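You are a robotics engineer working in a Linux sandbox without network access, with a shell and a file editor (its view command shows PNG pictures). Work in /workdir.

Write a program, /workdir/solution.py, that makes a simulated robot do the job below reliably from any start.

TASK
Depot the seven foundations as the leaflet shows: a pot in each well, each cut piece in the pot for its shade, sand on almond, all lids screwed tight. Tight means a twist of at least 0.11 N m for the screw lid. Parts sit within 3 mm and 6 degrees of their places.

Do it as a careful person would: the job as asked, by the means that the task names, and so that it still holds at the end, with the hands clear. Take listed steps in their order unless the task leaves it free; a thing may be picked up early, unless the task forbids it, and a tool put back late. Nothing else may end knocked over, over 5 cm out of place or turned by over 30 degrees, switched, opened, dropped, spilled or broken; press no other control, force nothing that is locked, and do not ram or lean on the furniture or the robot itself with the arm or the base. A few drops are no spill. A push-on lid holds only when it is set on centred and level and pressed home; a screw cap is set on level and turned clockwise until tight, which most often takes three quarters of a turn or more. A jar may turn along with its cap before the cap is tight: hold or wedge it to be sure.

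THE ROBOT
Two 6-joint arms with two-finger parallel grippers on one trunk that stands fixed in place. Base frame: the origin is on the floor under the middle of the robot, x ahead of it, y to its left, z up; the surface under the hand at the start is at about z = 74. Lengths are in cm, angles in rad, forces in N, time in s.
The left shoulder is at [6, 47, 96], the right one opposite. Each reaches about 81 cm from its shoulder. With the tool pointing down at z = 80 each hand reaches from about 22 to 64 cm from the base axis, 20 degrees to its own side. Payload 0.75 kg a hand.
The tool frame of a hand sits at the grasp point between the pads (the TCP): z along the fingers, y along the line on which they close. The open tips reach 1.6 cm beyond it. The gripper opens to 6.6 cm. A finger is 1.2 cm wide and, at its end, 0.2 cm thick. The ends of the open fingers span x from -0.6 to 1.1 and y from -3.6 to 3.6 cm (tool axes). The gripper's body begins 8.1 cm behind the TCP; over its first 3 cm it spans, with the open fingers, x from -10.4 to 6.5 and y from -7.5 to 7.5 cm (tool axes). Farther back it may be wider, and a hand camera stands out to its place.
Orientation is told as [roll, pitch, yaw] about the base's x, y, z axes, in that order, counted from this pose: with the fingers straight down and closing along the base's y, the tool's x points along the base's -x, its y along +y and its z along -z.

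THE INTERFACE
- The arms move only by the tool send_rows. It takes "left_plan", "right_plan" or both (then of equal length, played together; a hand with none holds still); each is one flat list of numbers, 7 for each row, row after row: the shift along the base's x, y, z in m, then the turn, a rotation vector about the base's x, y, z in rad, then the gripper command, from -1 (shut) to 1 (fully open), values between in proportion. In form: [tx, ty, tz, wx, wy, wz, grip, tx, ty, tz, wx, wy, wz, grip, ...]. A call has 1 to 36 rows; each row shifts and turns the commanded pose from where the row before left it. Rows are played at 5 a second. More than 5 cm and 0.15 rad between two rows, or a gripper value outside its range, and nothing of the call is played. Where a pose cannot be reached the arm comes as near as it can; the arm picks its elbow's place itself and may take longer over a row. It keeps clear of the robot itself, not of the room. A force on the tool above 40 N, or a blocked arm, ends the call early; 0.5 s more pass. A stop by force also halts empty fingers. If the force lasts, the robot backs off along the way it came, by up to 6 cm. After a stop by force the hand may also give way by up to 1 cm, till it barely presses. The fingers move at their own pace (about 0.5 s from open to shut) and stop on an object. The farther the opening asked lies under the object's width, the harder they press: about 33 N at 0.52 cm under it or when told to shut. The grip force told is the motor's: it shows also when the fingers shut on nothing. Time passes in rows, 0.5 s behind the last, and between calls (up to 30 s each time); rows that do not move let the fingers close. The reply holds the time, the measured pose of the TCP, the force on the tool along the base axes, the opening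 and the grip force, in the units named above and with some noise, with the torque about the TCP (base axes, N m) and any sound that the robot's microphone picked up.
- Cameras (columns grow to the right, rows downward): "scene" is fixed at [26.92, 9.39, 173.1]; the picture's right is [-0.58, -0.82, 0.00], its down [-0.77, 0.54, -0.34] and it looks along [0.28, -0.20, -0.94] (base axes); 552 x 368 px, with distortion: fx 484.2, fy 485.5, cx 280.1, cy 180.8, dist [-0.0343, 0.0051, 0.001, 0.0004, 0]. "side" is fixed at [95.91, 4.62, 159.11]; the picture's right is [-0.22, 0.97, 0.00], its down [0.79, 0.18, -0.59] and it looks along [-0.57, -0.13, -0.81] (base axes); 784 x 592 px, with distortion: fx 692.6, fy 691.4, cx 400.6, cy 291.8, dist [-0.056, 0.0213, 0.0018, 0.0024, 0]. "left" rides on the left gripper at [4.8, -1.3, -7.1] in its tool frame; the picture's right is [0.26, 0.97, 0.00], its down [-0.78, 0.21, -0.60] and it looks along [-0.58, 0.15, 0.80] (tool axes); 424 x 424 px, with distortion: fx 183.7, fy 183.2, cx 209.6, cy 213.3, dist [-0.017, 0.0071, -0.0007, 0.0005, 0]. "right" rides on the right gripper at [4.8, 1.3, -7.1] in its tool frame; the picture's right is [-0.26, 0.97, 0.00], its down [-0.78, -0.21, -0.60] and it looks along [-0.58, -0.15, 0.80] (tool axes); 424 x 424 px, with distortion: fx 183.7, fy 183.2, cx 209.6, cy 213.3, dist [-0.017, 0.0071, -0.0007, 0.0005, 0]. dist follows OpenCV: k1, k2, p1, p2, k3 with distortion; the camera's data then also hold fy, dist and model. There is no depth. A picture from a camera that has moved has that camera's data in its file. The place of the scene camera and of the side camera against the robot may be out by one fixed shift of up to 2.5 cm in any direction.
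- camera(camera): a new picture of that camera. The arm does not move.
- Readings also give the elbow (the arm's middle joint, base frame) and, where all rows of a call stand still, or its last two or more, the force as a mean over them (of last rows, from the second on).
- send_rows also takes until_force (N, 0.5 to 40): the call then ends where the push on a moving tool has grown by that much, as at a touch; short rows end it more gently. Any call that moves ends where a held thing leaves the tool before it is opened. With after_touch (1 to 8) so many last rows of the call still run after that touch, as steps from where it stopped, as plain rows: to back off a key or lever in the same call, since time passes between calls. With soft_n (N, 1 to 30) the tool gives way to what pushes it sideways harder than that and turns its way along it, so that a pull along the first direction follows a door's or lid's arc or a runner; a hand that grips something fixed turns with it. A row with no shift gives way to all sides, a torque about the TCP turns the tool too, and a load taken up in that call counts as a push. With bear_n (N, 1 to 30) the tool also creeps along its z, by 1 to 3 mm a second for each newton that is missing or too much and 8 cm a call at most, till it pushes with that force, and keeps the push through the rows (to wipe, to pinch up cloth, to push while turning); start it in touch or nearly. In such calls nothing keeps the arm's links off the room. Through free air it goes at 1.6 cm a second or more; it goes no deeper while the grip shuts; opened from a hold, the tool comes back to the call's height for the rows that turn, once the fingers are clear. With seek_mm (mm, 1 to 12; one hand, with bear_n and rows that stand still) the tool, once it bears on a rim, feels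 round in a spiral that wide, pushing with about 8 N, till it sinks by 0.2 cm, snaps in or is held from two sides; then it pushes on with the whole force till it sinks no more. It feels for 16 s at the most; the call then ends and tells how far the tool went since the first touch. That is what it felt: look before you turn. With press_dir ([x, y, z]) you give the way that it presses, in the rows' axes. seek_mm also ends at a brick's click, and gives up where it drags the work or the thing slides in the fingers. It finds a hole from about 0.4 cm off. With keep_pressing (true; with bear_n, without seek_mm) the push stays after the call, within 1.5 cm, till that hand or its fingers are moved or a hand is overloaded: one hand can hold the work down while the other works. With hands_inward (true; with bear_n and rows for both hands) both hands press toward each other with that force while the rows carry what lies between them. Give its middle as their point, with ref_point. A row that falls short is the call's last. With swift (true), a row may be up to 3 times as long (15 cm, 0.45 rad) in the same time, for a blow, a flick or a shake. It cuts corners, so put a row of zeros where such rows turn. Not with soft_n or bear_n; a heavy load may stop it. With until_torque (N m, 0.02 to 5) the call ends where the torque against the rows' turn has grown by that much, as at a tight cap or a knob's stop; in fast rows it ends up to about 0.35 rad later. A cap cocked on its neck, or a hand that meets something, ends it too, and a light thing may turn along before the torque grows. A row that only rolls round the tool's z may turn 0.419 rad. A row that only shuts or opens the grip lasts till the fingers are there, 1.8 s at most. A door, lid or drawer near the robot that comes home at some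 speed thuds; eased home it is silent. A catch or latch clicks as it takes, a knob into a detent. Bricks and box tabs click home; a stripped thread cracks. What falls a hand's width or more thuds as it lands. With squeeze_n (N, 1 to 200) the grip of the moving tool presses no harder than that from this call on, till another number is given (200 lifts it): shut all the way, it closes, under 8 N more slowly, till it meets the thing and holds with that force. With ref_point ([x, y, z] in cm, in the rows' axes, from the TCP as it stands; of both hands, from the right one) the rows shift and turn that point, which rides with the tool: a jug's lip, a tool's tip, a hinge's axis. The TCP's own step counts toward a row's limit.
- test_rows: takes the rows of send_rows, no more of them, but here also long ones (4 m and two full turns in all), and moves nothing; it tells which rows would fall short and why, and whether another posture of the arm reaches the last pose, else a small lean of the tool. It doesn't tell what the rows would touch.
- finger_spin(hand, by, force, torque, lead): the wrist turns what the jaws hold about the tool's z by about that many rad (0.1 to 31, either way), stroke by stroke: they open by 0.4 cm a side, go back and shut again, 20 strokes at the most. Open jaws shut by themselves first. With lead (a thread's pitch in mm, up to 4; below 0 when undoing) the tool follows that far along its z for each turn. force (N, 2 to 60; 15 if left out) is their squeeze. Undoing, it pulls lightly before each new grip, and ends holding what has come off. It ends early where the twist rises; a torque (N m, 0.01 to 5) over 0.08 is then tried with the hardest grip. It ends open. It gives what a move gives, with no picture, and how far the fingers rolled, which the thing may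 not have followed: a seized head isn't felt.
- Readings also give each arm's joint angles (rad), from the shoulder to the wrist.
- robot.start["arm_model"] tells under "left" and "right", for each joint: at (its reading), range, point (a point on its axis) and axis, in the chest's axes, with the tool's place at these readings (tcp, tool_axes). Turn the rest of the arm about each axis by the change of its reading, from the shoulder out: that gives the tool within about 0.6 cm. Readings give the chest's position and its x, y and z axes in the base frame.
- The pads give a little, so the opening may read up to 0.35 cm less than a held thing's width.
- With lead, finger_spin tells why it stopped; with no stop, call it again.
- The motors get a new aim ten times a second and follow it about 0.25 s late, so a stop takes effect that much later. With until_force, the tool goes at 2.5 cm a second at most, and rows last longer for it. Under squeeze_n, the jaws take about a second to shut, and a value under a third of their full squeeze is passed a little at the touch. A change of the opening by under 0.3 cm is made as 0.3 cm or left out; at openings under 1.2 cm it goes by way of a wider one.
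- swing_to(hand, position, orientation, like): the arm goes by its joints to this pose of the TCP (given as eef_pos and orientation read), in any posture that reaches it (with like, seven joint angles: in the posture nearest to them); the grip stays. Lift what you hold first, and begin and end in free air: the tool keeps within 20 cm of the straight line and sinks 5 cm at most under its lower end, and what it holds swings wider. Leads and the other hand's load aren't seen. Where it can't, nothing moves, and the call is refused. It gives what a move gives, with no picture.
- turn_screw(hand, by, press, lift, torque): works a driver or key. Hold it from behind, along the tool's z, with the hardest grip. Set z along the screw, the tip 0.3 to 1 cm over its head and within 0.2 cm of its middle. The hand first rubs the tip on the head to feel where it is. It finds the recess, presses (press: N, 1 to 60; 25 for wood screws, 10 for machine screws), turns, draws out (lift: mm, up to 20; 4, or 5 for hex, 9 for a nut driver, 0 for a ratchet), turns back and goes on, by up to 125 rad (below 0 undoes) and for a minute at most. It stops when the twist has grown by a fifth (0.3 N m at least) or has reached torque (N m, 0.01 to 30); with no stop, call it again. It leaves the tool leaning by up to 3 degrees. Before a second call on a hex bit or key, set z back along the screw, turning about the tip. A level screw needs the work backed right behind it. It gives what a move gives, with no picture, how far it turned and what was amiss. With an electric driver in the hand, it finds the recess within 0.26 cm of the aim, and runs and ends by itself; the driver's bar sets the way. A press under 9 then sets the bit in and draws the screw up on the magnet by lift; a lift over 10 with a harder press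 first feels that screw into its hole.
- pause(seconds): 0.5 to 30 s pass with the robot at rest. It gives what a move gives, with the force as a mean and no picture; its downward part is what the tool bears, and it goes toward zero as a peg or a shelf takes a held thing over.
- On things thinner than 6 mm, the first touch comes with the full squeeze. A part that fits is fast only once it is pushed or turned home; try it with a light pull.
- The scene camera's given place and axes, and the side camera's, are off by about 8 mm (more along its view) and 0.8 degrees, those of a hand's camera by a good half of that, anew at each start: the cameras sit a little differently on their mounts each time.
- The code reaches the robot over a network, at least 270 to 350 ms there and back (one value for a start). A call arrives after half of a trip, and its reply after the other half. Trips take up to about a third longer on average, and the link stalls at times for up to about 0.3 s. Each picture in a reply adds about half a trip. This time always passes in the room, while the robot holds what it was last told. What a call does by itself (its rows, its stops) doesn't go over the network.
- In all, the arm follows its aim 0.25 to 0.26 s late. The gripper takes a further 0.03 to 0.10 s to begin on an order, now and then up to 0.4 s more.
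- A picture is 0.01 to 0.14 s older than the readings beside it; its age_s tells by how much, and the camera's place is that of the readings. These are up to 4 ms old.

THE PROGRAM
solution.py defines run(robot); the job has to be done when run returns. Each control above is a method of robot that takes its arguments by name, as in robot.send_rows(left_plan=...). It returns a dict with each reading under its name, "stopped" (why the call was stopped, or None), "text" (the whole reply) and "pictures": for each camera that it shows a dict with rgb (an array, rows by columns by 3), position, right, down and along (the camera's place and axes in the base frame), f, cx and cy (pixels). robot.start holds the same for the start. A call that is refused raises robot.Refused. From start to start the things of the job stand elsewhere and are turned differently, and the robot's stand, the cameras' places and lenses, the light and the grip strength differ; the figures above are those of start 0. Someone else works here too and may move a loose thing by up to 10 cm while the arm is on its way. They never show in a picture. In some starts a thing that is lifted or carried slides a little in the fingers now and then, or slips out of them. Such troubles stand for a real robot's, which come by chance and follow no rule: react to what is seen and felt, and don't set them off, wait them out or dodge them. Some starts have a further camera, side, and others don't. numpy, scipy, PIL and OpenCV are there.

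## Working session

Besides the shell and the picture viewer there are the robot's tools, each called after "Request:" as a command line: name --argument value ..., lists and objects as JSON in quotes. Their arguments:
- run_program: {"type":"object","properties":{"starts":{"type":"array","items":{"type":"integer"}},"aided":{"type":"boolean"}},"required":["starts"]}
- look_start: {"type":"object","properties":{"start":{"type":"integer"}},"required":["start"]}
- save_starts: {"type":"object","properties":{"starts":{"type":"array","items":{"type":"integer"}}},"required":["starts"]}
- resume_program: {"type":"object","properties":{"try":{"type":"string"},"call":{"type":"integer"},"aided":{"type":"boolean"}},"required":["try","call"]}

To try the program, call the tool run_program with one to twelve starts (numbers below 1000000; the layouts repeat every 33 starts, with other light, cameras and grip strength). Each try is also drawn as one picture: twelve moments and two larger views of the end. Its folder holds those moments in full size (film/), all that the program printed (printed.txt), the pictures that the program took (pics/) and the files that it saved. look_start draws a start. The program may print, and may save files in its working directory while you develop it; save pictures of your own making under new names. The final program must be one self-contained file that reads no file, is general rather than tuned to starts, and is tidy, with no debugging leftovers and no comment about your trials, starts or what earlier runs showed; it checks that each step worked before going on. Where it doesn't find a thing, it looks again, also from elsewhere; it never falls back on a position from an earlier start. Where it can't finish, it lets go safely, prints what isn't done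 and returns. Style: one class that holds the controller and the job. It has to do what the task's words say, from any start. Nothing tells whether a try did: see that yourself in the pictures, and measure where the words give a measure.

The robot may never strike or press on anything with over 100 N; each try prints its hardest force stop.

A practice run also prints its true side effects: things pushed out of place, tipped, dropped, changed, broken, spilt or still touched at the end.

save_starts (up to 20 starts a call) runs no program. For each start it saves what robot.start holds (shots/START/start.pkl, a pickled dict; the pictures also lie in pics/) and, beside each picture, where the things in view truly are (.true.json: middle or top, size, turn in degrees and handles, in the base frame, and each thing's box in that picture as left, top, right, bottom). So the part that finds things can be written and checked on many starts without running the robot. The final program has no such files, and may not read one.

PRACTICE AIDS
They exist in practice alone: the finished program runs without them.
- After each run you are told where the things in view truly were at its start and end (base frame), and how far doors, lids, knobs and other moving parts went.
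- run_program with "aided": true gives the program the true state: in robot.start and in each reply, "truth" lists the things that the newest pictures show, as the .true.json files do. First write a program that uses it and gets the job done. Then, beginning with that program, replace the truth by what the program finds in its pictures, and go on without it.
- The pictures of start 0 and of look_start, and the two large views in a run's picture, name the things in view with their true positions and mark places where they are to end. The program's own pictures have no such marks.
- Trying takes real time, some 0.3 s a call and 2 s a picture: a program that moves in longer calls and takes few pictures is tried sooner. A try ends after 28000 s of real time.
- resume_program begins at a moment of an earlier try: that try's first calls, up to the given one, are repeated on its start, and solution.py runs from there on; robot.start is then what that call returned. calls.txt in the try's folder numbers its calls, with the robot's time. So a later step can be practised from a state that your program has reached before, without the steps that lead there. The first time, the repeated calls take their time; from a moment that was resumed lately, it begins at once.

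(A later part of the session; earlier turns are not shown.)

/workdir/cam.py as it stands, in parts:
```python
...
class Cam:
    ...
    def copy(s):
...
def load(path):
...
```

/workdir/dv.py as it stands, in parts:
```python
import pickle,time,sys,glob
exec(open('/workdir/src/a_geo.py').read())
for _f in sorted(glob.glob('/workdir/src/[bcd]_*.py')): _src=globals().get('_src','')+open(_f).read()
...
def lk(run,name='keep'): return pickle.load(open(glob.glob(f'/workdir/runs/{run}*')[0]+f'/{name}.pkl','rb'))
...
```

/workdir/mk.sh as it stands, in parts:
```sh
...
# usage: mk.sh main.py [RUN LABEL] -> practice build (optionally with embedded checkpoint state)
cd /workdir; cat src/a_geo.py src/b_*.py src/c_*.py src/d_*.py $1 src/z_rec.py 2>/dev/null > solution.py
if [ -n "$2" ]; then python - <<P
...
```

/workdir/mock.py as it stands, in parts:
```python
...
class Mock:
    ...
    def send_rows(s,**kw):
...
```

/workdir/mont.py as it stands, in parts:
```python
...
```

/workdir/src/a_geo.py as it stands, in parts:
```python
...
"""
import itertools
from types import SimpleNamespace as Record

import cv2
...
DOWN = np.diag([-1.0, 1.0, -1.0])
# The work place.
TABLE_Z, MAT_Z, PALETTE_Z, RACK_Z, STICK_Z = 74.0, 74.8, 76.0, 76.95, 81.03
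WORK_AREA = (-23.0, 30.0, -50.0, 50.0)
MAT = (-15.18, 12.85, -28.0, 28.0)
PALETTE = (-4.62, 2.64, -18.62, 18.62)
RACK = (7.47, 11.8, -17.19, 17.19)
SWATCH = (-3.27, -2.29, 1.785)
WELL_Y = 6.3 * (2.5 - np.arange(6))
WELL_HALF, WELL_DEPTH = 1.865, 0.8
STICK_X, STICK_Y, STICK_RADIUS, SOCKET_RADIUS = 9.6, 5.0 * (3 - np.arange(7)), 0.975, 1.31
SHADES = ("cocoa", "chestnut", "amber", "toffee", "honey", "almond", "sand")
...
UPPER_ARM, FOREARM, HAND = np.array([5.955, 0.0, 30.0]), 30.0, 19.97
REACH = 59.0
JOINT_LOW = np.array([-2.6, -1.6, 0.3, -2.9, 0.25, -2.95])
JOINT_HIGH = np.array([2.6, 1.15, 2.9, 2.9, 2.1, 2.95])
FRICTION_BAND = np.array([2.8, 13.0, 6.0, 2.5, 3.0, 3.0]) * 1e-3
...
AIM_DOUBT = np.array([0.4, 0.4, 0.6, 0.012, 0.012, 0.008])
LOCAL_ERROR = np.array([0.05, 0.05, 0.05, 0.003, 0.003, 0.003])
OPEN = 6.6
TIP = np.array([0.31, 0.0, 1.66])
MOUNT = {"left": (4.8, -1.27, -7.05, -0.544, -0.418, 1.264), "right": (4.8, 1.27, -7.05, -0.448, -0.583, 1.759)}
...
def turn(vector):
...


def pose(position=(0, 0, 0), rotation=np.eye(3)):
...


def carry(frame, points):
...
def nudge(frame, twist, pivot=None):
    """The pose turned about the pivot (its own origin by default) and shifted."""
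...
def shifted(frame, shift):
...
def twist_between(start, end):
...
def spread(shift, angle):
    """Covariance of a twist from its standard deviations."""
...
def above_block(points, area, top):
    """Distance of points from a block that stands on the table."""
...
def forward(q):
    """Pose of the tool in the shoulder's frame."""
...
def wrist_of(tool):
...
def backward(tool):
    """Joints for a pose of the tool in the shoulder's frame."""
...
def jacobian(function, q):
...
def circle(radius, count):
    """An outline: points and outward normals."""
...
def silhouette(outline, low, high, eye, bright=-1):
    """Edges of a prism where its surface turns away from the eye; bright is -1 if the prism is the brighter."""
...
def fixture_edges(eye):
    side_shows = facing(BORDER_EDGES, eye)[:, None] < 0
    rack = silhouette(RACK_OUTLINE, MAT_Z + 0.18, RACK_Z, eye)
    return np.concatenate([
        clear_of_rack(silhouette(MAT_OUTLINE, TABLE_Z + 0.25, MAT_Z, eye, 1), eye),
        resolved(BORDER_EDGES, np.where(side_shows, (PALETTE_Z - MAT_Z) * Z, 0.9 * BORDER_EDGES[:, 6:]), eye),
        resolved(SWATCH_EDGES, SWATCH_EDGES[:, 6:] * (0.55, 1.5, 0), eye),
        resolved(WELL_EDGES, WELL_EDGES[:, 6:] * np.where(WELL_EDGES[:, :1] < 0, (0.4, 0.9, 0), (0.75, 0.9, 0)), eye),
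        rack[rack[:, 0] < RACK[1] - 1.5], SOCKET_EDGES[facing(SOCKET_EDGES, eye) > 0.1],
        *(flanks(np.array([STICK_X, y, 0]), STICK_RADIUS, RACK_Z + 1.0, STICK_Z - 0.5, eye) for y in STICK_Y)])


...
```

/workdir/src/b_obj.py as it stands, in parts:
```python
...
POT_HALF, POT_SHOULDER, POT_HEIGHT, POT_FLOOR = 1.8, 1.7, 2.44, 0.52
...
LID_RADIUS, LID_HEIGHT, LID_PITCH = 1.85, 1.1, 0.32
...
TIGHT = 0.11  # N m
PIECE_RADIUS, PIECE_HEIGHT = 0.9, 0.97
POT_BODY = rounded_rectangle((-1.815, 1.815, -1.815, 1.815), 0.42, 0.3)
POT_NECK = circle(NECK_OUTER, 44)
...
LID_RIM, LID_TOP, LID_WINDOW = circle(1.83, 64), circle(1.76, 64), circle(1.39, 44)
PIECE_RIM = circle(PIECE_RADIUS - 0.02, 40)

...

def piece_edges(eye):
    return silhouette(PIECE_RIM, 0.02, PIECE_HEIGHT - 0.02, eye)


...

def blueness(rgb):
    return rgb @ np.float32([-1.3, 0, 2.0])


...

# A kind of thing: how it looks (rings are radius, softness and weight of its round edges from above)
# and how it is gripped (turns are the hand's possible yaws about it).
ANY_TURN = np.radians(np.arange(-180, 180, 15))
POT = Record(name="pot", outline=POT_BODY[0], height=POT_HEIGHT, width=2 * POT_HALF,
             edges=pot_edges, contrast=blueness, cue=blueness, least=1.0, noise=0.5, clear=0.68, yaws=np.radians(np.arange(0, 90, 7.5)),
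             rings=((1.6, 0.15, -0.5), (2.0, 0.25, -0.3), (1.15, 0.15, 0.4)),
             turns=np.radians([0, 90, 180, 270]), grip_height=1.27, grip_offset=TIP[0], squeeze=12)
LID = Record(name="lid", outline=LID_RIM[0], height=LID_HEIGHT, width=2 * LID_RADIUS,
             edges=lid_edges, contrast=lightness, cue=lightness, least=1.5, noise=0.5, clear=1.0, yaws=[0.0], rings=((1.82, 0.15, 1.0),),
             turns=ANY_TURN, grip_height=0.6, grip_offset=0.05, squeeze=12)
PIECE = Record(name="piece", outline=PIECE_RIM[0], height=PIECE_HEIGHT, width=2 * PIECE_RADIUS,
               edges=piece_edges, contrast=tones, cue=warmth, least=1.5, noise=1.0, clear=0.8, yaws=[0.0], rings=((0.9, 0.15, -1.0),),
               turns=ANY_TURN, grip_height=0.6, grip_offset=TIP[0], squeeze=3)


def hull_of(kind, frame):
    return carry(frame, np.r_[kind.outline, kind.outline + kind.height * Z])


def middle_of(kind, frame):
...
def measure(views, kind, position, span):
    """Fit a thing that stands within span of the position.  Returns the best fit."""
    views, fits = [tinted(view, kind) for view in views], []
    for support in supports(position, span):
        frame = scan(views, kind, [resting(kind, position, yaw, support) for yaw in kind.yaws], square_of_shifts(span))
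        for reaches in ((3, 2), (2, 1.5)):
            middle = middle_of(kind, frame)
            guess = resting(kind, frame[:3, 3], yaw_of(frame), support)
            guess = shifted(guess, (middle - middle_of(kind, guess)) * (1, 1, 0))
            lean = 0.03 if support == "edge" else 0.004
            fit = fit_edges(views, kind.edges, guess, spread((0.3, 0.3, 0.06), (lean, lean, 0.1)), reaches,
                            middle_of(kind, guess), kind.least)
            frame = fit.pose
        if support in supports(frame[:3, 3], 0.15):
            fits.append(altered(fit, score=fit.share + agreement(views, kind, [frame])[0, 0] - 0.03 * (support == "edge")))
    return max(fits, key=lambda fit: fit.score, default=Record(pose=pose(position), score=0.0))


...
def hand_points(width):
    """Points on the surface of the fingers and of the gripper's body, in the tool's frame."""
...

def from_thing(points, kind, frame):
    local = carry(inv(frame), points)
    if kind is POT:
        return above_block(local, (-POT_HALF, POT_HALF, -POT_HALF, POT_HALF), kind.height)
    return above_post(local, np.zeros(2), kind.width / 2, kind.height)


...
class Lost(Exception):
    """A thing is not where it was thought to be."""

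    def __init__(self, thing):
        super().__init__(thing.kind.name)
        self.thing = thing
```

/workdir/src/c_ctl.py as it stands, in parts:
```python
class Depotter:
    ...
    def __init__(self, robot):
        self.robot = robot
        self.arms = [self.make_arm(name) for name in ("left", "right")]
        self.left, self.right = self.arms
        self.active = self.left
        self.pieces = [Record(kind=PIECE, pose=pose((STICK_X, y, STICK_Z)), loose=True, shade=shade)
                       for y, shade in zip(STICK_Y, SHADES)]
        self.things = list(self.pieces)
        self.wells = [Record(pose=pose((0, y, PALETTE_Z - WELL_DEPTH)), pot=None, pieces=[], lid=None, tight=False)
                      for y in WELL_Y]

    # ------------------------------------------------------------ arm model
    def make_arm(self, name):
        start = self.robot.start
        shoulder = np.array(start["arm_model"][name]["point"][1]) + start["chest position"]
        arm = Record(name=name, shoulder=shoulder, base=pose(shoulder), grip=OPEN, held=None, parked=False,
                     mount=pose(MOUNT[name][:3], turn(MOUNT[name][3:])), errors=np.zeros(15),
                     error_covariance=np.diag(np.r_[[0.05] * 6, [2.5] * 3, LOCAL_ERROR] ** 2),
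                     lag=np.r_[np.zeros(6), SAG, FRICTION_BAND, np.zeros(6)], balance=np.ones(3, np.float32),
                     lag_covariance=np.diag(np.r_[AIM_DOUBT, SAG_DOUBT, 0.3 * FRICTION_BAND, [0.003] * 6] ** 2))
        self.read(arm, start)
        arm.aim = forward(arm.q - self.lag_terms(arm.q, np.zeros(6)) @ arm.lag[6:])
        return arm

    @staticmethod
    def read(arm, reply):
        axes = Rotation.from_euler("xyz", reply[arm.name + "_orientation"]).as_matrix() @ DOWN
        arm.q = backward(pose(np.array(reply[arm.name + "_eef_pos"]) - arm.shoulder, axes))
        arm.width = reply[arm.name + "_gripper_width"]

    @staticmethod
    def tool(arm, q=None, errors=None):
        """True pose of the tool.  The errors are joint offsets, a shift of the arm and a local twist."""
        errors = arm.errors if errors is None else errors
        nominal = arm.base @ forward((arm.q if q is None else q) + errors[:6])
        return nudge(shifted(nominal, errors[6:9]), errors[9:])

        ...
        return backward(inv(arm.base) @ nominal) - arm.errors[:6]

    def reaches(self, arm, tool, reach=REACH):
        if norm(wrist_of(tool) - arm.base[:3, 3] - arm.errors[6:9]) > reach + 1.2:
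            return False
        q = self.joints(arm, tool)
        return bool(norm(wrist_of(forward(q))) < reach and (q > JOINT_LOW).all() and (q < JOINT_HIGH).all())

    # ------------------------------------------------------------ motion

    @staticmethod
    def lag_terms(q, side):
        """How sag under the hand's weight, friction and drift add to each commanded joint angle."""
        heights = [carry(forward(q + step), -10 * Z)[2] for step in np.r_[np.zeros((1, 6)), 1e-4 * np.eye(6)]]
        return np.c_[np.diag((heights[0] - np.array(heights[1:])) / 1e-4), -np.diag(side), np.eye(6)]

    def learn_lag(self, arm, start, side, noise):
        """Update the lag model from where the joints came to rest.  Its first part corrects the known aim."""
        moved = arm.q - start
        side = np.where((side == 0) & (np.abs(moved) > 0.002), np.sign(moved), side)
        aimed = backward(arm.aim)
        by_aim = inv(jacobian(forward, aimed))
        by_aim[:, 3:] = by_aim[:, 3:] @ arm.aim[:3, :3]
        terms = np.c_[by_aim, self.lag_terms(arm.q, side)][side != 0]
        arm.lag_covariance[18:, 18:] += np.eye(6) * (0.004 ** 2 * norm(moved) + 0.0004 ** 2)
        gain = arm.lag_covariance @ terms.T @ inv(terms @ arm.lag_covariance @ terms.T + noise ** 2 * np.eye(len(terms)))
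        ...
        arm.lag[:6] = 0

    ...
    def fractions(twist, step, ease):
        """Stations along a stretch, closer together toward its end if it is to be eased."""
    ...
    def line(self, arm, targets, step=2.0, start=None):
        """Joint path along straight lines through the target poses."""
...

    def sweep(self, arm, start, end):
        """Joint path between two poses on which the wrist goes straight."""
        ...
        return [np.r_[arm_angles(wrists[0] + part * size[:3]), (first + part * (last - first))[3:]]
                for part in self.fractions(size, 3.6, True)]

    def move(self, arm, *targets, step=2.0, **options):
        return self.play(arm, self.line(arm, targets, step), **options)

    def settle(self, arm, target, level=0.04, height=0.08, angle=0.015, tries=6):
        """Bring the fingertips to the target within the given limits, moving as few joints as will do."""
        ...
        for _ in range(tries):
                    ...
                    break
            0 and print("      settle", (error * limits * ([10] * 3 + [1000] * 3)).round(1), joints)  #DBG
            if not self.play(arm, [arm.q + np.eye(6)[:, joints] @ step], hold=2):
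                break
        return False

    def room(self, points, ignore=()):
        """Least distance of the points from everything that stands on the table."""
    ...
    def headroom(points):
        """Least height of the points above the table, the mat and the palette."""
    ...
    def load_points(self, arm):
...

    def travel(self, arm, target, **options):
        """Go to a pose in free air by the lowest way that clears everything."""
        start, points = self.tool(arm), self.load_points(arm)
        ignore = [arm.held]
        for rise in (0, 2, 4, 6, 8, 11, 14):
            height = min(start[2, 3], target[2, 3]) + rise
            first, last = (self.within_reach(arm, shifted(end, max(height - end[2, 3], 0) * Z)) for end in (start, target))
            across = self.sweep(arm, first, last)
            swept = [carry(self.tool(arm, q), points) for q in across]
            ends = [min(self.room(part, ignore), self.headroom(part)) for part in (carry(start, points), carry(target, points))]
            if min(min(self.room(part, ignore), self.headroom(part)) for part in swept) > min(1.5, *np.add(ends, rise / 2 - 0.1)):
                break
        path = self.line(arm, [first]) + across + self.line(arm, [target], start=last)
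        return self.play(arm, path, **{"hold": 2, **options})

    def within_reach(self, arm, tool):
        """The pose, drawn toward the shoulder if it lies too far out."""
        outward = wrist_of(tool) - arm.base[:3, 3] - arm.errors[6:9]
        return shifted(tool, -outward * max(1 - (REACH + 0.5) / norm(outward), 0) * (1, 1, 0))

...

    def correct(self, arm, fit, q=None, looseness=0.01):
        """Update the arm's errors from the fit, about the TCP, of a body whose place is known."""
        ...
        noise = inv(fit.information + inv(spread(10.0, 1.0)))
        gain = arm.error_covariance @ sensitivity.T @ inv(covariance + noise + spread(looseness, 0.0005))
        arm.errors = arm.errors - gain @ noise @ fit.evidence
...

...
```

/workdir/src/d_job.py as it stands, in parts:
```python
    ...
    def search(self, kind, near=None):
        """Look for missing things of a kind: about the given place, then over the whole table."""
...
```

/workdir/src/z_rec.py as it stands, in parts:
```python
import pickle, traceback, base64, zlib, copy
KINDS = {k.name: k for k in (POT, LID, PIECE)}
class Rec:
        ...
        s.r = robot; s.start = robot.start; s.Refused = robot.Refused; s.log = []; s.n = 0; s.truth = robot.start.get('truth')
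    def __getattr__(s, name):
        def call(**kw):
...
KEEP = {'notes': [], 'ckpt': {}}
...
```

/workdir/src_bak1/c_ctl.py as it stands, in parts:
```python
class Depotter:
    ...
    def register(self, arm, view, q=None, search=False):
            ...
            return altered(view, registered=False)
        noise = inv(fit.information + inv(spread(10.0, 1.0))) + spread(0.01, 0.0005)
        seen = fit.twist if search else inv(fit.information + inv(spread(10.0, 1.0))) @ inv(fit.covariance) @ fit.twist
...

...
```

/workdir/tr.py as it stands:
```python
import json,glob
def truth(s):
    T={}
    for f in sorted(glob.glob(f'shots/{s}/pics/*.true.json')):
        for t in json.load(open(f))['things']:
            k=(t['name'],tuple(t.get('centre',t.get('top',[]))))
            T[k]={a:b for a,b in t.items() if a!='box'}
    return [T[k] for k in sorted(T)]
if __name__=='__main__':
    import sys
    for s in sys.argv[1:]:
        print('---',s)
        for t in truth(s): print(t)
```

Request:
run_program --starts '[0]'

```text
start 0: the program ran to its end; ended at 23 s after 47 calls; force stops 0; side effects: none; picture: runs/025_start0/film.png
truly, at the start (base frame, cm): square pot middle [50.1, 22.6, 75.2], turned 67.0 degrees; square pot middle [35.1, -8.8, 76.0], turned -148.0 degrees; square pot middle [62.9, 23.1, 75.2], turned -46.0 degrees; square pot middle [42.5, 12.4, 76.0], turned 16.0 degrees; square pot middle [51.0, 13.2, 76.0], turned 163.0 degrees; square pot middle [31.7, -2.0, 75.7], turned -167.0 degrees; cut cocoa piece middle [57.6, 4.5, 81.6], turned -90.0 degrees; cut chestnut piece middle [57.6, -0.5, 81.5], turned -90.0 degrees; cut amber piece middle [57.6, -5.5, 81.5], turned -90.0 degrees; cut toffee piece middle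 [57.6, -10.5, 81.5], turned -90.0 degrees; cut honey piece middle [57.6, -15.5, 81.5], turned -90.0 degrees; cut almond piece middle [57.6, -20.5, 81.5], turned -90.0 degrees; cut sand piece middle [57.6, -25.5, 81.5], turned -90.0 degrees; screw lid middle [36.5, -35.5, 75.3], turned -96.0 degrees; screw lid middle [50.0, -34.8, 75.3], turned -90.0 degrees; screw lid middle [43.2, -34.8, 75.3], turned -90.0 degrees
truly, at the end (base frame, cm): square pot middle [50.1, 22.6, 75.2], turned 67.0 degrees; square pot middle [35.1, -8.8, 76.0], turned -148.0 degrees; square pot middle [62.9, 23.1, 75.2], turned -46.0 degrees; square pot middle [42.5, 12.4, 76.0], turned 16.0 degrees; square pot middle [51.0, 13.2, 76.0], turned 163.0 degrees; square pot middle [31.7, -2.0, 75.7], turned -167.0 degrees; cut cocoa piece middle [57.6, 4.5, 81.6], turned -90.0 degrees; cut chestnut piece middle [57.6, -0.5, 81.5], turned -90.0 degrees; cut amber piece middle [57.6, -5.5, 81.5], turned -90.0 degrees; cut toffee piece middle [57.6, -10.5, 81.5], turned -90.0 degrees; cut honey piece middle [57.6, -15.5, 81.5], turned -90.0 degrees; cut almond piece middle [57.6, -20.5, 81.5], turned -90.0 degrees; cut sand piece middle [57.6, -25.5, 81.5], turned -90.0 degrees; screw lid middle [36.5, -35.5, 75.3], turned -96.0 degrees; screw lid middle [50.0, -34.8, 75.3], turned -90.0 degrees; screw lid middle [43.2, -34.8, 75.3], turned -90.0 degrees
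{'stopped': None, 'text': "right hand would fall short: row 28, 29, 30, 31, 32, 33, 34, 35, 36 (row 28: the arm would meet the robot's body; short by 0.5 cm and 0.0 rad; no clear posture reaches the last pose from here)", 'right hand would fall short': "row 28, 29, 30, 31, 32, 33, 34, 35, 36 (row 28: the arm would meet the robot's body; short by 0.5 cm and 0.0 rad; no clear posture reaches the last pose from here)"}
right hand would fall short: row 22, 23, 24, 25, 26, 27, 28, 29, 30, 31, 32, 33, 34, 35, 36 (row 22: the arm would meet the robot's body; short by 0.5 cm and 0.0 rad; no clear posture reaches the last pose from here)
time_s: 22.6
left_eef_pos: [34.55, 6.94, 98.62]
left_orientation: [0.014, 0.012, -0.004]
left_ft_force: [-2.5, 3.6, -1.9]
left_mean force: [-2.69, 3.7, -1.33]
left_moment: [-0.07, -0.12, 0.03]
left_gripper_width: 6.6
left_grip_force: 0.0
left_joint angles: [0.951, 0.499, 0.0, 1.103, 0.002, 1.559, 0.948]
left_elbow: [17.41, 31.1, 119.51]
right_eef_pos: [24.05, -14.93, 80.13]
right_orientation: [-0.002, -0.504, 0.002]
right_ft_force: [1.7, 4.3, -4.1]
right_mean force: [1.73, 5.07, -4.08]
right_moment: [0.07, 0.01, 0.13]
right_gripper_width: 6.6
right_grip_force: 0.1
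right_joint angles: [1.314, 0.351, 0.0, 2.178, -0.857, 0.667, 2.016]
right_elbow: [10.0, -31.58, 122.1]
right joints allow a turn about the tool's z of: [0.175, -0.175]
chest position: [-0.01, -0.01, 95.99]
chest axes: [[1.0, 0.0, 0.0], [0.0, 1.0, 0.0], [0.0, 0.0, 1.0]] dict_keys(['stopped', 'text', 'time_s', 'left_eef_pos', 'left_orientation', 'left_ft_force', 'left_mean force', 'left_moment', 'left_gripper_width', 'left_grip_force', 'left_joint angles', 'left_elbow', 'right_eef_pos', 'right_orientation', 'right_ft_force', 'right_mean force', 'right_moment', 'right_gripper_width', 'right_grip_force', 'right_joint angles', 'right_elbow', "right joints allow a turn about the tool's z of", 'chest position', 'chest axes', 'pictures'])
```

```bash
cd /workdir && cat > t53.py <<'E'
from dv import *
import re
K=lk('025_start0')
for T,r in K['tests']:
    m=re.search(r'\(row (\d+): ([^;]*); short by ([\d.]+)',r['text'])
    lean=np.degrees(np.arccos(-T[2,2])); yaw=np.degrees(np.arctan2(-T[0,1],T[1,1]))
    if not m: print(T[2,3],round(lean),round(yaw),r['text'][:60]); continue
    x=40-.6*(int(m[1])-1)+float(m[3]); T=T.copy(); T[0,3]=x; P=carry(T,hand_points(6.6))
    ds=[above_block(P,(-50,fx,-90,90),tz).min() for fx,tz in ((18,83),(18,85),(20,83))]
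    print(T[2,3],round(lean),round(yaw),'x',round(x,1),m[2][-14:],np.round(ds,1),P[above_block(P,(-50,18,-90,90),83).argmin()].round(1))
E
python t53.py
```

```text
76.0 0 -60 x 24.3 e robot's body [-0.5 -1.2 -1.7] [ 17.5 -16.3  81.3]
76.0 0 -20 x 22.4 e robot's body [-0.2 -0.9 -1.7] [ 17.6 -20.9  82.8]
76.0 0 20 x 22.4 e robot's body [-0.2 -0.9 -1.7] [17.6 -9.1 82.8]
76.0 0 60 x 24.3 e robot's body [-0.5 -1.2 -1.7] [ 17.5 -13.7  81.3]
76.0 0 100 x 24.0 e robot's body [-0.9 -1.6 -2.2] [ 17.1 -13.5  81.3]
76.0 20 -60 x 26.4 e robot's body [-1.6 -2.5 -1.6] [ 15.5 -11.1  81.4]
76.0 20 -20 x 25.8 e robot's body [-1.6 -3.1 -1.6] [ 14.9 -19.   81.4]
76.0 20 20 x 26.6 e robot's body [-1.6 -2.3 -1.6] [ 15.7 -11.   81.4]
76.0 20 60 x 26.2 e robot's body [-1.6 -2.7 -1.6] [ 15.3 -18.9  81.4]
76.0 20 100 x 24.2 e robot's body [-0.4 -1.  -1.8] [ 17.6 -21.6  82.6]
76.0 40 -60 x 28.0 e robot's body [-1.6 -3.2 -3.6] [16.4 -9.9 78. ]
76.0 40 -20 x 27.5 e robot's body [-2.6 -3.2 -4.6] [ 15.4 -18.6  78. ]
76.0 40 20 x 28.0 e robot's body [-2.1 -3.2 -4.1] [ 15.9 -11.4  78. ]
76.0 40 60 x 27.9 e robot's body [-1.7 -3.2 -3.7] [ 16.3 -20.1  78. ]
76.0 40 100 x 24.4 e robot's body [-0.2 -0.5 -1.9] [ 17.8 -21.9  81.8]
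80.0 0 -60 x 23.2 e robot's body [-0.1 -0.8 -1.7] [ 17.9 -16.2  82.3]
80.0 0 -20 x 21.2 e robot's body [-0.1 -0.6 -1.7] [ 17.9 -19.4  82.3]
80.0 0 20 x 21.1 e robot's body [-0.2 -0.7 -1.7] [ 17.8 -10.6  82.3]
80.0 0 60 x 23.1 e robot's body [-0.2 -0.9 -1.7] [ 17.8 -13.8  82.3]
80.0 0 100 x 23.1 e robot's body [-0.3 -1.1 -1.7] [ 17.7 -14.3  82.3]
80.0 20 -60 x 24.3 e robot's body [-0.  -0.7 -1.4] [ 17.7 -15.2  83. ]
80.0 20 -20 x 22.8 e robot's body [-0.  -0.7 -1.2] [ 17.9 -19.5  83. ]
80.0 20 20 x 22.5 e robot's body [-0.  -0.7 -1.4] [ 17.6 -10.5  83. ]
80.0 20 60 x 24.1 e robot's body [-0.  -0.7 -1.4] [ 17.5 -14.8  83. ]
80.0 20 100 x 22.8 e robot's body [-0.3 -0.9 -1.8] [ 17.7 -16.2  82.4]
80.0 40 -60 x 25.7 e robot's body [-1.  -3.  -1.3] [14.1 -9.9 82. ]
80.0 40 -20 x 27.1 e robot's body [-1. -3. -1.] [ 15.  -18.6  82. ]
80.0 40 20 x 27.9 e robot's body [-1.  -2.2 -1. ] [ 16.6 -13.8  82. ]
80.0 40 60 x 25.7 e robot's body [-1.  -3.  -1.3] [ 16.3 -21.3  82. ]
80.0 40 100 x 22.8 e robot's body [-0.8 -1.2 -1.9] [ 17.2 -26.3  82. ]
85.0 0 -60 every row is in reach
85.0 0 -20 every row is in reach
85.0 0 20 every row is in reach
85.0 0 60 every row is in reach
85.0 0 100 every row is in reach
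85.0 20 -60 every row is in reach
85.0 20 -20 every row is in reach
85.0 20 20 every row is in reach
85.0 20 60 every row is in reach
85.0 20 100 every row is in reach
85.0 40 -60 every row is in reach
85.0 40 -20 every row is in reach
85.0 40 20 every row is in reach
85.0 40 60 x 23.8  the shoulder) [2.1 0.7 0.8] [ 19.4 -13.8  84.5]
85.0 40 100 every row is in reach
```

```bash
cd /workdir && python - <<'E'
from dv import *
K=lk('025_start0'); print(K['tests'][-2][1]['text'])
S=pickle.load(open('shots/29/start.pkl','rb')); sh=np.array(S['arm_model']['right']['point'][1])+S['chest position']; print(sh,[ (r) for r in S['arm_model']['right']['range']])
for p,o in (([27.34, -5.24, 79.16],[-0.365, -0.175, 1.119]),):
    T=pose(p,Rotation.from_euler('xyz',o).as_matrix()@DOWN); P=carry(T,hand_points(5.0)); d=above_block(P,(-50,18,-90,90),83); print(d.min(),P[d.argmin()],wrist_of(T),backward(shifted(T,-sh)))
L=lk('020_start94','log')
for i in (265,266,277,278):
    n,kw,r=L[i]
    if n=='send_rows':
        T=pose(r['right_eef_pos'],Rotation.from_euler('xyz',r['right_orientation']).as_matrix()@DOWN); P=carry(T,hand_points(6.6)); d=above_block(P,(-50,18,-90,90),83); print(i,T[:3,3],d.min(),P[d.argmin()])
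E
```

```text
right hand would fall short: row 29, 30, 31, 32, 33, 34, 35, 36 (row 29: joint 4, 6 at its end (1 is at the shoulder); short by 0.6 cm and 0.0 rad; another posture of the arm reaches the last pose)
[  6.   -46.99  96.  ] [[-3.05433, 3.05433], [-1.81514, 1.22173], [0.0, 0.0], [0.03491, 3.10669], [-3.05433, 3.05433], [-1.8326, 2.19911], [-3.05433, 3.05433]]
-0.15709640747100195 [15.27 -7.44 82.84] [19.51 -5.05 97.53] [ 1.26  0.59  1.71 -0.55  0.8   0.55]
266 [ 32.48 -16.71  79.02] 4.253165751301218 [ 22.24 -12.96  83.31]
278 [ 32.68 -16.62  78.71] 4.5023673263197965 [ 22.47 -18.69  83.5 ]
```

```bash
cd /workdir && python - <<'E'
def sub(s,a,b,n=1):
    assert s.count(a)>=1,a
    if n==1: assert s.count(a)==1,(s.count(a),a)
    return s.replace(a,b)
p='src/a_geo.py'; s=open(p).read()
s=sub(s,"74.0, 74.8, 76.0, 76.95, 81.03","74.0, 74.8, 76.0, 76.93, 81.2")
s=sub(s,"MAT = (-15.18, 12.85, -28.0, 28.0)","MAT = (-15.2, 12.88, -28.05, 28.05)")
s=sub(s,"RACK = (7.47, 11.8, -17.19, 17.19)","RACK = (7.56, 11.75, -17.19, 17.19)")
s=sub(s,"9.6, 5.0 * (3 - np.arange(7)), 0.975, 1.31","9.65, 5.0 * (3 - np.arange(7)), 0.99, 1.34")
s=sub(s,"MAT_Z + 0.18, RACK_Z","MAT_Z + 0.13, RACK_Z")
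s=sub(s,"STICK_Z - 0.5, eye","STICK_Z - 0.7, eye")
s=sub(s,"REACH = 59.0\n","REACH = 59.0\nPLATFORM, PLATFORM_Z = (-50.0, 18.0, -90.0, 90.0), 83.0  # the robot's own shelf, in its base frame\n")
s=sub(s,"LOCAL_ERROR = np.array([0.05, 0.05, 0.05, 0.003, 0.003, 0.003])\n",
"""ARM_ERROR = np.r_[[0.05] * 6, [2.5] * 3, 0.01, 0.01, 0.001, [0.1] * 3, [0.003] * 3]
LOCAL_ERROR = np.array([0.06, 0.06, 0.06, 0.005, 0.005, 0.003])
""")
s=sub(s,"import itertools\n","import itertools\nfrom functools import partial\n")
open(p,'w').write(s)

p='src/b_obj.py'; s=open(p).read()
s=sub(s,"PIECE_RADIUS, PIECE_HEIGHT = 0.9, 0.97\n","PIECE_RADIUS, PIECE_Z = 0.9, 81.1\n")
s=sub(s,"PIECE_RIM = circle(PIECE_RADIUS - 0.02, 40)","PIECE_RIM = circle(0.89, 40)")
a=s.index("def piece_edges"); b=s.index("def blueness")
s=s[:a]+'''def piece_edges(height, eye):
    return silhouette(PIECE_RIM, 0.05, height - 0.03, eye)


'''+s[b:]
a=s.index("# A kind of thing"); b=s.index("def hull_of")
s=s[:a]+'''# A kind of thing: how it looks (rings are radius, softness and weight of its round edges from above)
# and how it is gripped (turns are the hand's possible yaws about it).
ANY_TURN = np.radians(np.arange(-180, 180, 15))
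POT = Record(name="pot", count=6, outline=POT_BODY[0], height=POT_HEIGHT, width=2 * POT_HALF,
             edges=pot_edges, contrast=blueness, least=1.0, noise=0.5, clear=0.68, yaws=np.radians(np.arange(0, 90, 7.5)),
             cue=blueness, rings=((1.6, 0.15, -0.5), (2.0, 0.25, -0.3), (1.15, 0.15, 0.4)),
             turns=np.radians([0, 90, 180, 270]), grip_height=1.27, grip_offset=TIP[0], squeeze=12)
LID = Record(name="lid", count=6, outline=LID_RIM[0], height=LID_HEIGHT, width=2 * LID_RADIUS,
             edges=lid_edges, contrast=lightness, least=1.2, noise=0.5, clear=0.9, yaws=[0.0],
             cue=lightness, rings=((1.82, 0.15, 1.0),),
             turns=ANY_TURN, grip_height=0.55, grip_offset=0.05, squeeze=25)
PIECES = [Record(name=shade + " piece", count=1, outline=PIECE_RIM[0], height=height, width=2 * PIECE_RADIUS,
                 edges=partial(piece_edges, height), contrast=tones, least=1.5, noise=0.7, clear=0.75, yaws=[0.0],
                 cue=warmth, rings=((0.9, 0.15, -1.0),),
                 turns=ANY_TURN, grip_height=0.55, grip_offset=TIP[0], squeeze=3)
          for shade, height in zip(SHADES, 1.04 - 0.025 * np.arange(7))]


'''+s[b:]
s=sub(s,"middle_of(kind, guess), kind.least)\n            frame","middle_of(kind, guess), kind.least, kind.noise)\n            frame")
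s=sub(s,'''    """A thing is not where it was thought to be."""

    def __init__(self, thing):
        super().__init__(thing.kind.name)
        self.thing = thing''','''    """A move was stopped, or the thing given as the argument is not where it was thought to be."""''')
open(p,'w').write(s)

p='src/c_ctl.py'; s=open(p).read()
s=sub(s,'''        self.pieces = [Record(kind=PIECE, pose=pose((STICK_X, y, STICK_Z)), loose=True, shade=shade)
                       for y, shade in zip(STICK_Y, SHADES)]
        self.things = list(self.pieces)
        self.wells = [Record(pose=pose((0, y, PALETTE_Z - WELL_DEPTH)), pot=None, pieces=[], lid=None, tight=False)
                      for y in WELL_Y]
''','''        self.things = [Record(kind=kind, pose=pose((STICK_X, y, PIECE_Z)), loose=True) for y, kind in zip(STICK_Y, PIECES)]
        self.wells = [Record(pose=pose((0, y, PALETTE_Z - WELL_DEPTH)), pot=None, pieces=[], lid=None, turned=0.0, tight=False)
                      for y in WELL_Y]
        self.failed_grips = []
''')
s=sub(s,'''errors=np.zeros(15),
                     error_covariance=np.diag(np.r_[[0.05] * 6, [2.5] * 3, LOCAL_ERROR] ** 2),''','''errors=np.zeros(24),
                     error_covariance=np.diag(np.r_[ARM_ERROR, LOCAL_ERROR] ** 2),''')
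a=s.index('        """True pose of the tool.'); b=s.index("    # ------------------------------------------------------------ motion")
s=s[:a]+'''        """True pose of the tool.  The errors are joint offsets and twists of the shoulder, the hand and the result."""
        offsets, shoulder, hand, local = (arm.errors if errors is None else errors).reshape(4, 6)
        return nudge(nudge(arm.base, shoulder) @ forward((arm.q if q is None else q) + offsets) @ nudge(np.eye(4), hand), local)

    @staticmethod
    def joints(arm, tool):
        offsets, shoulder, hand, local = arm.errors.reshape(4, 6)
        return backward(inv(nudge(arm.base, shoulder)) @ nudge(tool, -local) @ inv(nudge(np.eye(4), hand))) - offsets

    @staticmethod
    def from_platform(arm, q):
        """Distance of the hand from the robot's shelf, as it is read and as it truly is."""
        hands = [carry(forward(angles), OPEN_HAND) + arm.shoulder for angles in (q, q + arm.errors[:6])]
        return above_block(np.concatenate(hands), PLATFORM, PLATFORM_Z).min()

    def reaches(self, arm, tool, reach=REACH):
        if norm(wrist_of(tool) - arm.base[:3, 3] - arm.errors[6:9]) > reach + 1.5:
            return False
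        q = self.joints(arm, tool)
        return bool(norm(wrist_of(forward(q))) < reach and (q > JOINT_LOW).all() and (q < JOINT_HIGH).all()
                    and self.from_platform(arm, q) > 0.8)

'''+s[b:]
a=s.index('    def learn_lag'); b=s.index("    @staticmethod\n    def fractions")
s=s[:a]+'''    def learn_lag(self, arm, start, side):
        """Update the lag model, whose first part corrects the known aim, from where the joints came to rest."""
        moved = arm.q - start
        side = np.where((side == 0) & (np.abs(moved) > 0.002), np.sign(moved), side)
        aimed = backward(arm.aim)
        by_aim = inv(jacobian(forward, aimed))
        by_aim[:, 3:] = by_aim[:, 3:] @ arm.aim[:3, :3]
        terms = np.c_[by_aim, self.lag_terms(arm.q, side)][side != 0]
        arm.lag_covariance[18:, 18:] += np.eye(6) * (0.003 ** 2 * norm(moved) + 0.0002 ** 2)
        weight = inv(terms @ arm.lag_covariance @ terms.T + 0.002 ** 2 * np.eye(len(terms)))
        surprise = (arm.q - aimed)[side != 0] - terms @ arm.lag
        self.robot.stat("lag", arm.name, surprise @ weight @ surprise, side, surprise, norm(moved))  #DBG
        if surprise @ weight @ surprise > 100:
            print("      SHORT", surprise, side, "call", self.robot.n)  #DBG
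            self.lose_aim(arm)
            return
        gain = arm.lag_covariance @ terms.T @ weight
        arm.lag = arm.lag + gain @ surprise
        arm.lag_covariance = arm.lag_covariance - gain @ terms @ arm.lag_covariance
        arm.aim = shifted(arm.aim, arm.lag[:3]) @ pose(rotation=turn(arm.lag[3:6]))
        arm.lag[:6] = 0

    @staticmethod
    def lose_aim(arm):
        """After a stop, or a move that fell short, the robot goes on from about where it is."""
        arm.aim = forward(arm.q)
        arm.lag_covariance[:6, :6] += np.diag((2 * AIM_DOUBT) ** 2)

    def play(self, arm, path, width=None, hold=0, then=None, free=True, **options):
        """Follow a list of joint vectors, leading each joint by its lag, and stand for hold rows.

        The fingers go to width on the way and to then at the end.  Free tells that the hand touches nothing.
        """
        arm.grip = arm.grip if width is None else min(width, OPEN)
        start, here, side, rows = arm.q, arm.q, np.zeros(6), []
        before = self.tool(arm)
        for q in path:
            moving = np.abs(q - here) > 0.0007
            side, here = np.where(moving, np.sign(q - here), side), np.where(moving, q, here)
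            step = twist_between(arm.aim, forward(here - self.lag_terms(here, side) @ arm.lag[6:]))
            count = int(max(norm(step[:3]) / 4.8, norm(step[3:]) / 0.145)) + 1
            row = np.round(step / count / ROW_UNITS, 4)
            rows += [[*row, 2 * arm.grip / OPEN - 1]] * count
            arm.aim = nudge(arm.aim, count * row * ROW_UNITS)
        arm.grip = arm.grip if then is None else min(then, OPEN)
        rows += [[0] * 6 + [2 * arm.grip / OPEN - 1]] * max(hold, not rows)
        for first in range(0, len(rows), 36):
            plan = [float(value) for row in rows[first:first + 36] for value in row]
            arm.reply = self.robot.send_rows(**{arm.name + "_plan": plan}, **options)
            if arm.reply["stopped"]:
                break
        self.read(arm, arm.reply)
        self.forget_local_error(arm, twist_between(before, self.tool(arm)))
        stop = arm.reply["stopped"] or ""
        if stop:
            print("      STOPPED", stop[:150], arm.width, "call", self.robot.n)  #DBG
            self.lose_aim(arm)
        elif free and hold:
            self.learn_lag(arm, start, side)
        if arm.held and (stop or arm.width < arm.held.kind.width - 0.6):
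            raise Lost(arm.held)
        if stop and "until_torque" not in options:
            raise Lost(None)

    @staticmethod
    def forget_local_error(arm, travel):
        keep = np.r_[np.ones(18), np.full(6, np.exp(-norm(travel[:3]) / 15 - norm(travel[3:]) / 1.0))]
        arm.errors = arm.errors * keep
        arm.error_covariance = arm.error_covariance * np.outer(keep, keep)
        arm.error_covariance[18:, 18:] += np.diag(LOCAL_ERROR ** 2 * (1 - keep[18:] ** 2))

'''+s[b:]
s=sub(s,"        return self.play(arm, self.line(arm, targets, step), **options)","        self.play(arm, self.line(arm, targets, step), **options)")
s=sub(s,'''            0 and print("      settle", (error * limits * ([10] * 3 + [1000] * 3)).round(1), joints)  #DBG
            if not self.play(arm, [arm.q + np.eye(6)[:, joints] @ step], hold=2):
                break
''','''            self.robot.stat("settle", arm.name, error * limits, joints)  #DBG
            self.play(arm, [arm.q + np.eye(6)[:, joints] @ step], hold=2, free=free)
''')
s=sub(s,"def settle(self, arm, target, level=0.04, height=0.08, angle=0.015, tries=6):","def settle(self, arm, target, level, height, angle, tries=6, free=True):")
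a=s.index('    def travel('); b=s.index("    def within_reach")
s=s[:a]+'''    def travel(self, arm, target, **options):
        """Go to a pose in free air by the lowest way that clears everything."""
        start, points = self.tool(arm), self.load_points(arm)

        def clearance(q):
            swept = carry(self.tool(arm, q), points)
            return min(self.room(swept, [arm.held]), self.headroom(swept), self.from_platform(arm, q))

        at_ends = min(clearance(arm.q), clearance(self.joints(arm, target)))
        for rise in (0, 2, 4, 6, 8, 11, 14):
            height = min(start[2, 3], target[2, 3]) + rise
            first, last = (self.within_reach(arm, shifted(end, max(height - end[2, 3], 0) * Z)) for end in (start, target))
            if all(clearance(q) > min(1.5, at_ends + rise / 2 - 0.1) for q in self.sweep(arm, first, last, 1.5)):
                break
        path = self.line(arm, [first]) + self.sweep(arm, first, last) + self.line(arm, [target], start=last)
        self.play(arm, path, **{"hold": 2, **options})

'''+s[b:]
s=sub(s,"def sweep(self, arm, start, end):","def sweep(self, arm, start, end, step=3.6):")
s=sub(s,"self.fractions(size, 3.6, True)","self.fractions(size, step, True)")
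s=sub(s,"def correct(self, arm, fit, q=None, looseness=0.01):","def correct(self, arm, fit, q=None):")
s=sub(s,"spread(looseness, 0.0005)","spread(0.01, 0.0005)")
open(p,'w').write(s)

p='src/a_geo.py'; s=open(p).read()
s=sub(s,"OPEN = 6.6\n","ROW_UNITS = np.array([100, 100, 100, 1, 1, 1])\nOPEN = 6.6\n")
open(p,'w').write(s)
p='src/b_obj.py'; s=open(p).read()
s=sub(s,"def from_thing(","OPEN_HAND = hand_points(OPEN)\n\n\ndef from_thing(")
open(p,'w').write(s)
p='src/z_rec.py'; s=open(p).read()
s=sub(s,"(POT, LID, PIECE)}","(POT, LID, *PIECES)}")
s=sub(s,"    def __getattr__","    def stat(s, *a): KEEP.setdefault('stat', []).append((s.n, *a))\n    def __getattr__")
open(p,'w').write(s)
E
grep -h "neck\|inserted" runs/020_start{34,40,51,55,76,87,94}/out.txt | awk '$1=="neck"{printf "%s/%s ",$2,$3}'; echo; grep -h "inserted" runs/020_start{34,40,51,55,76,87,94}/out.txt | tr -d '[]' | awk '{printf "%s ",$4}'; echo;  grep -h "   hold" runs/020_start*/out.txt | wc -l
```

```text
0.67/64 0.66/63 0.61/59 0.48/46 0.7/67 0.71/68 0.69/66 0.65/62 0.65/62 0.49/47 0.46/44 0.58/56 0.67/64 0.64/61 0.59/57 0.34/33 0.55/53 0.57/55 0.74/71 0.7/67 0.71/68 0.69/66 0.68/65 0.67/64 0.62/60 0.72/69 0.56/54 0.65/62 0.68/65 0.61/59 0.61/59 0.65/62 0.64/61 0.69/66 0.72/69 0.49/47 0.65/62 0.59/57 0.61/59 0.65/62 
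-0.06 0.02 -0.05 0.07 -0.05 -0.06 -0.06 -0.09 -0.04 -0.02 0.15 -0.16 -0.08 -0.03 0.01 0.35 0.05 -0.05 -0.14 0.05 0. 0.07 0.02 0.1 -0.09 -0.09 0.02 -0.01 -0.04 -0.07 -0.05 -0.05 -0.06 -0.01 0.04 -0.05 -0.01 0.4 0.01 0.07 0.22 0.04 
210
```

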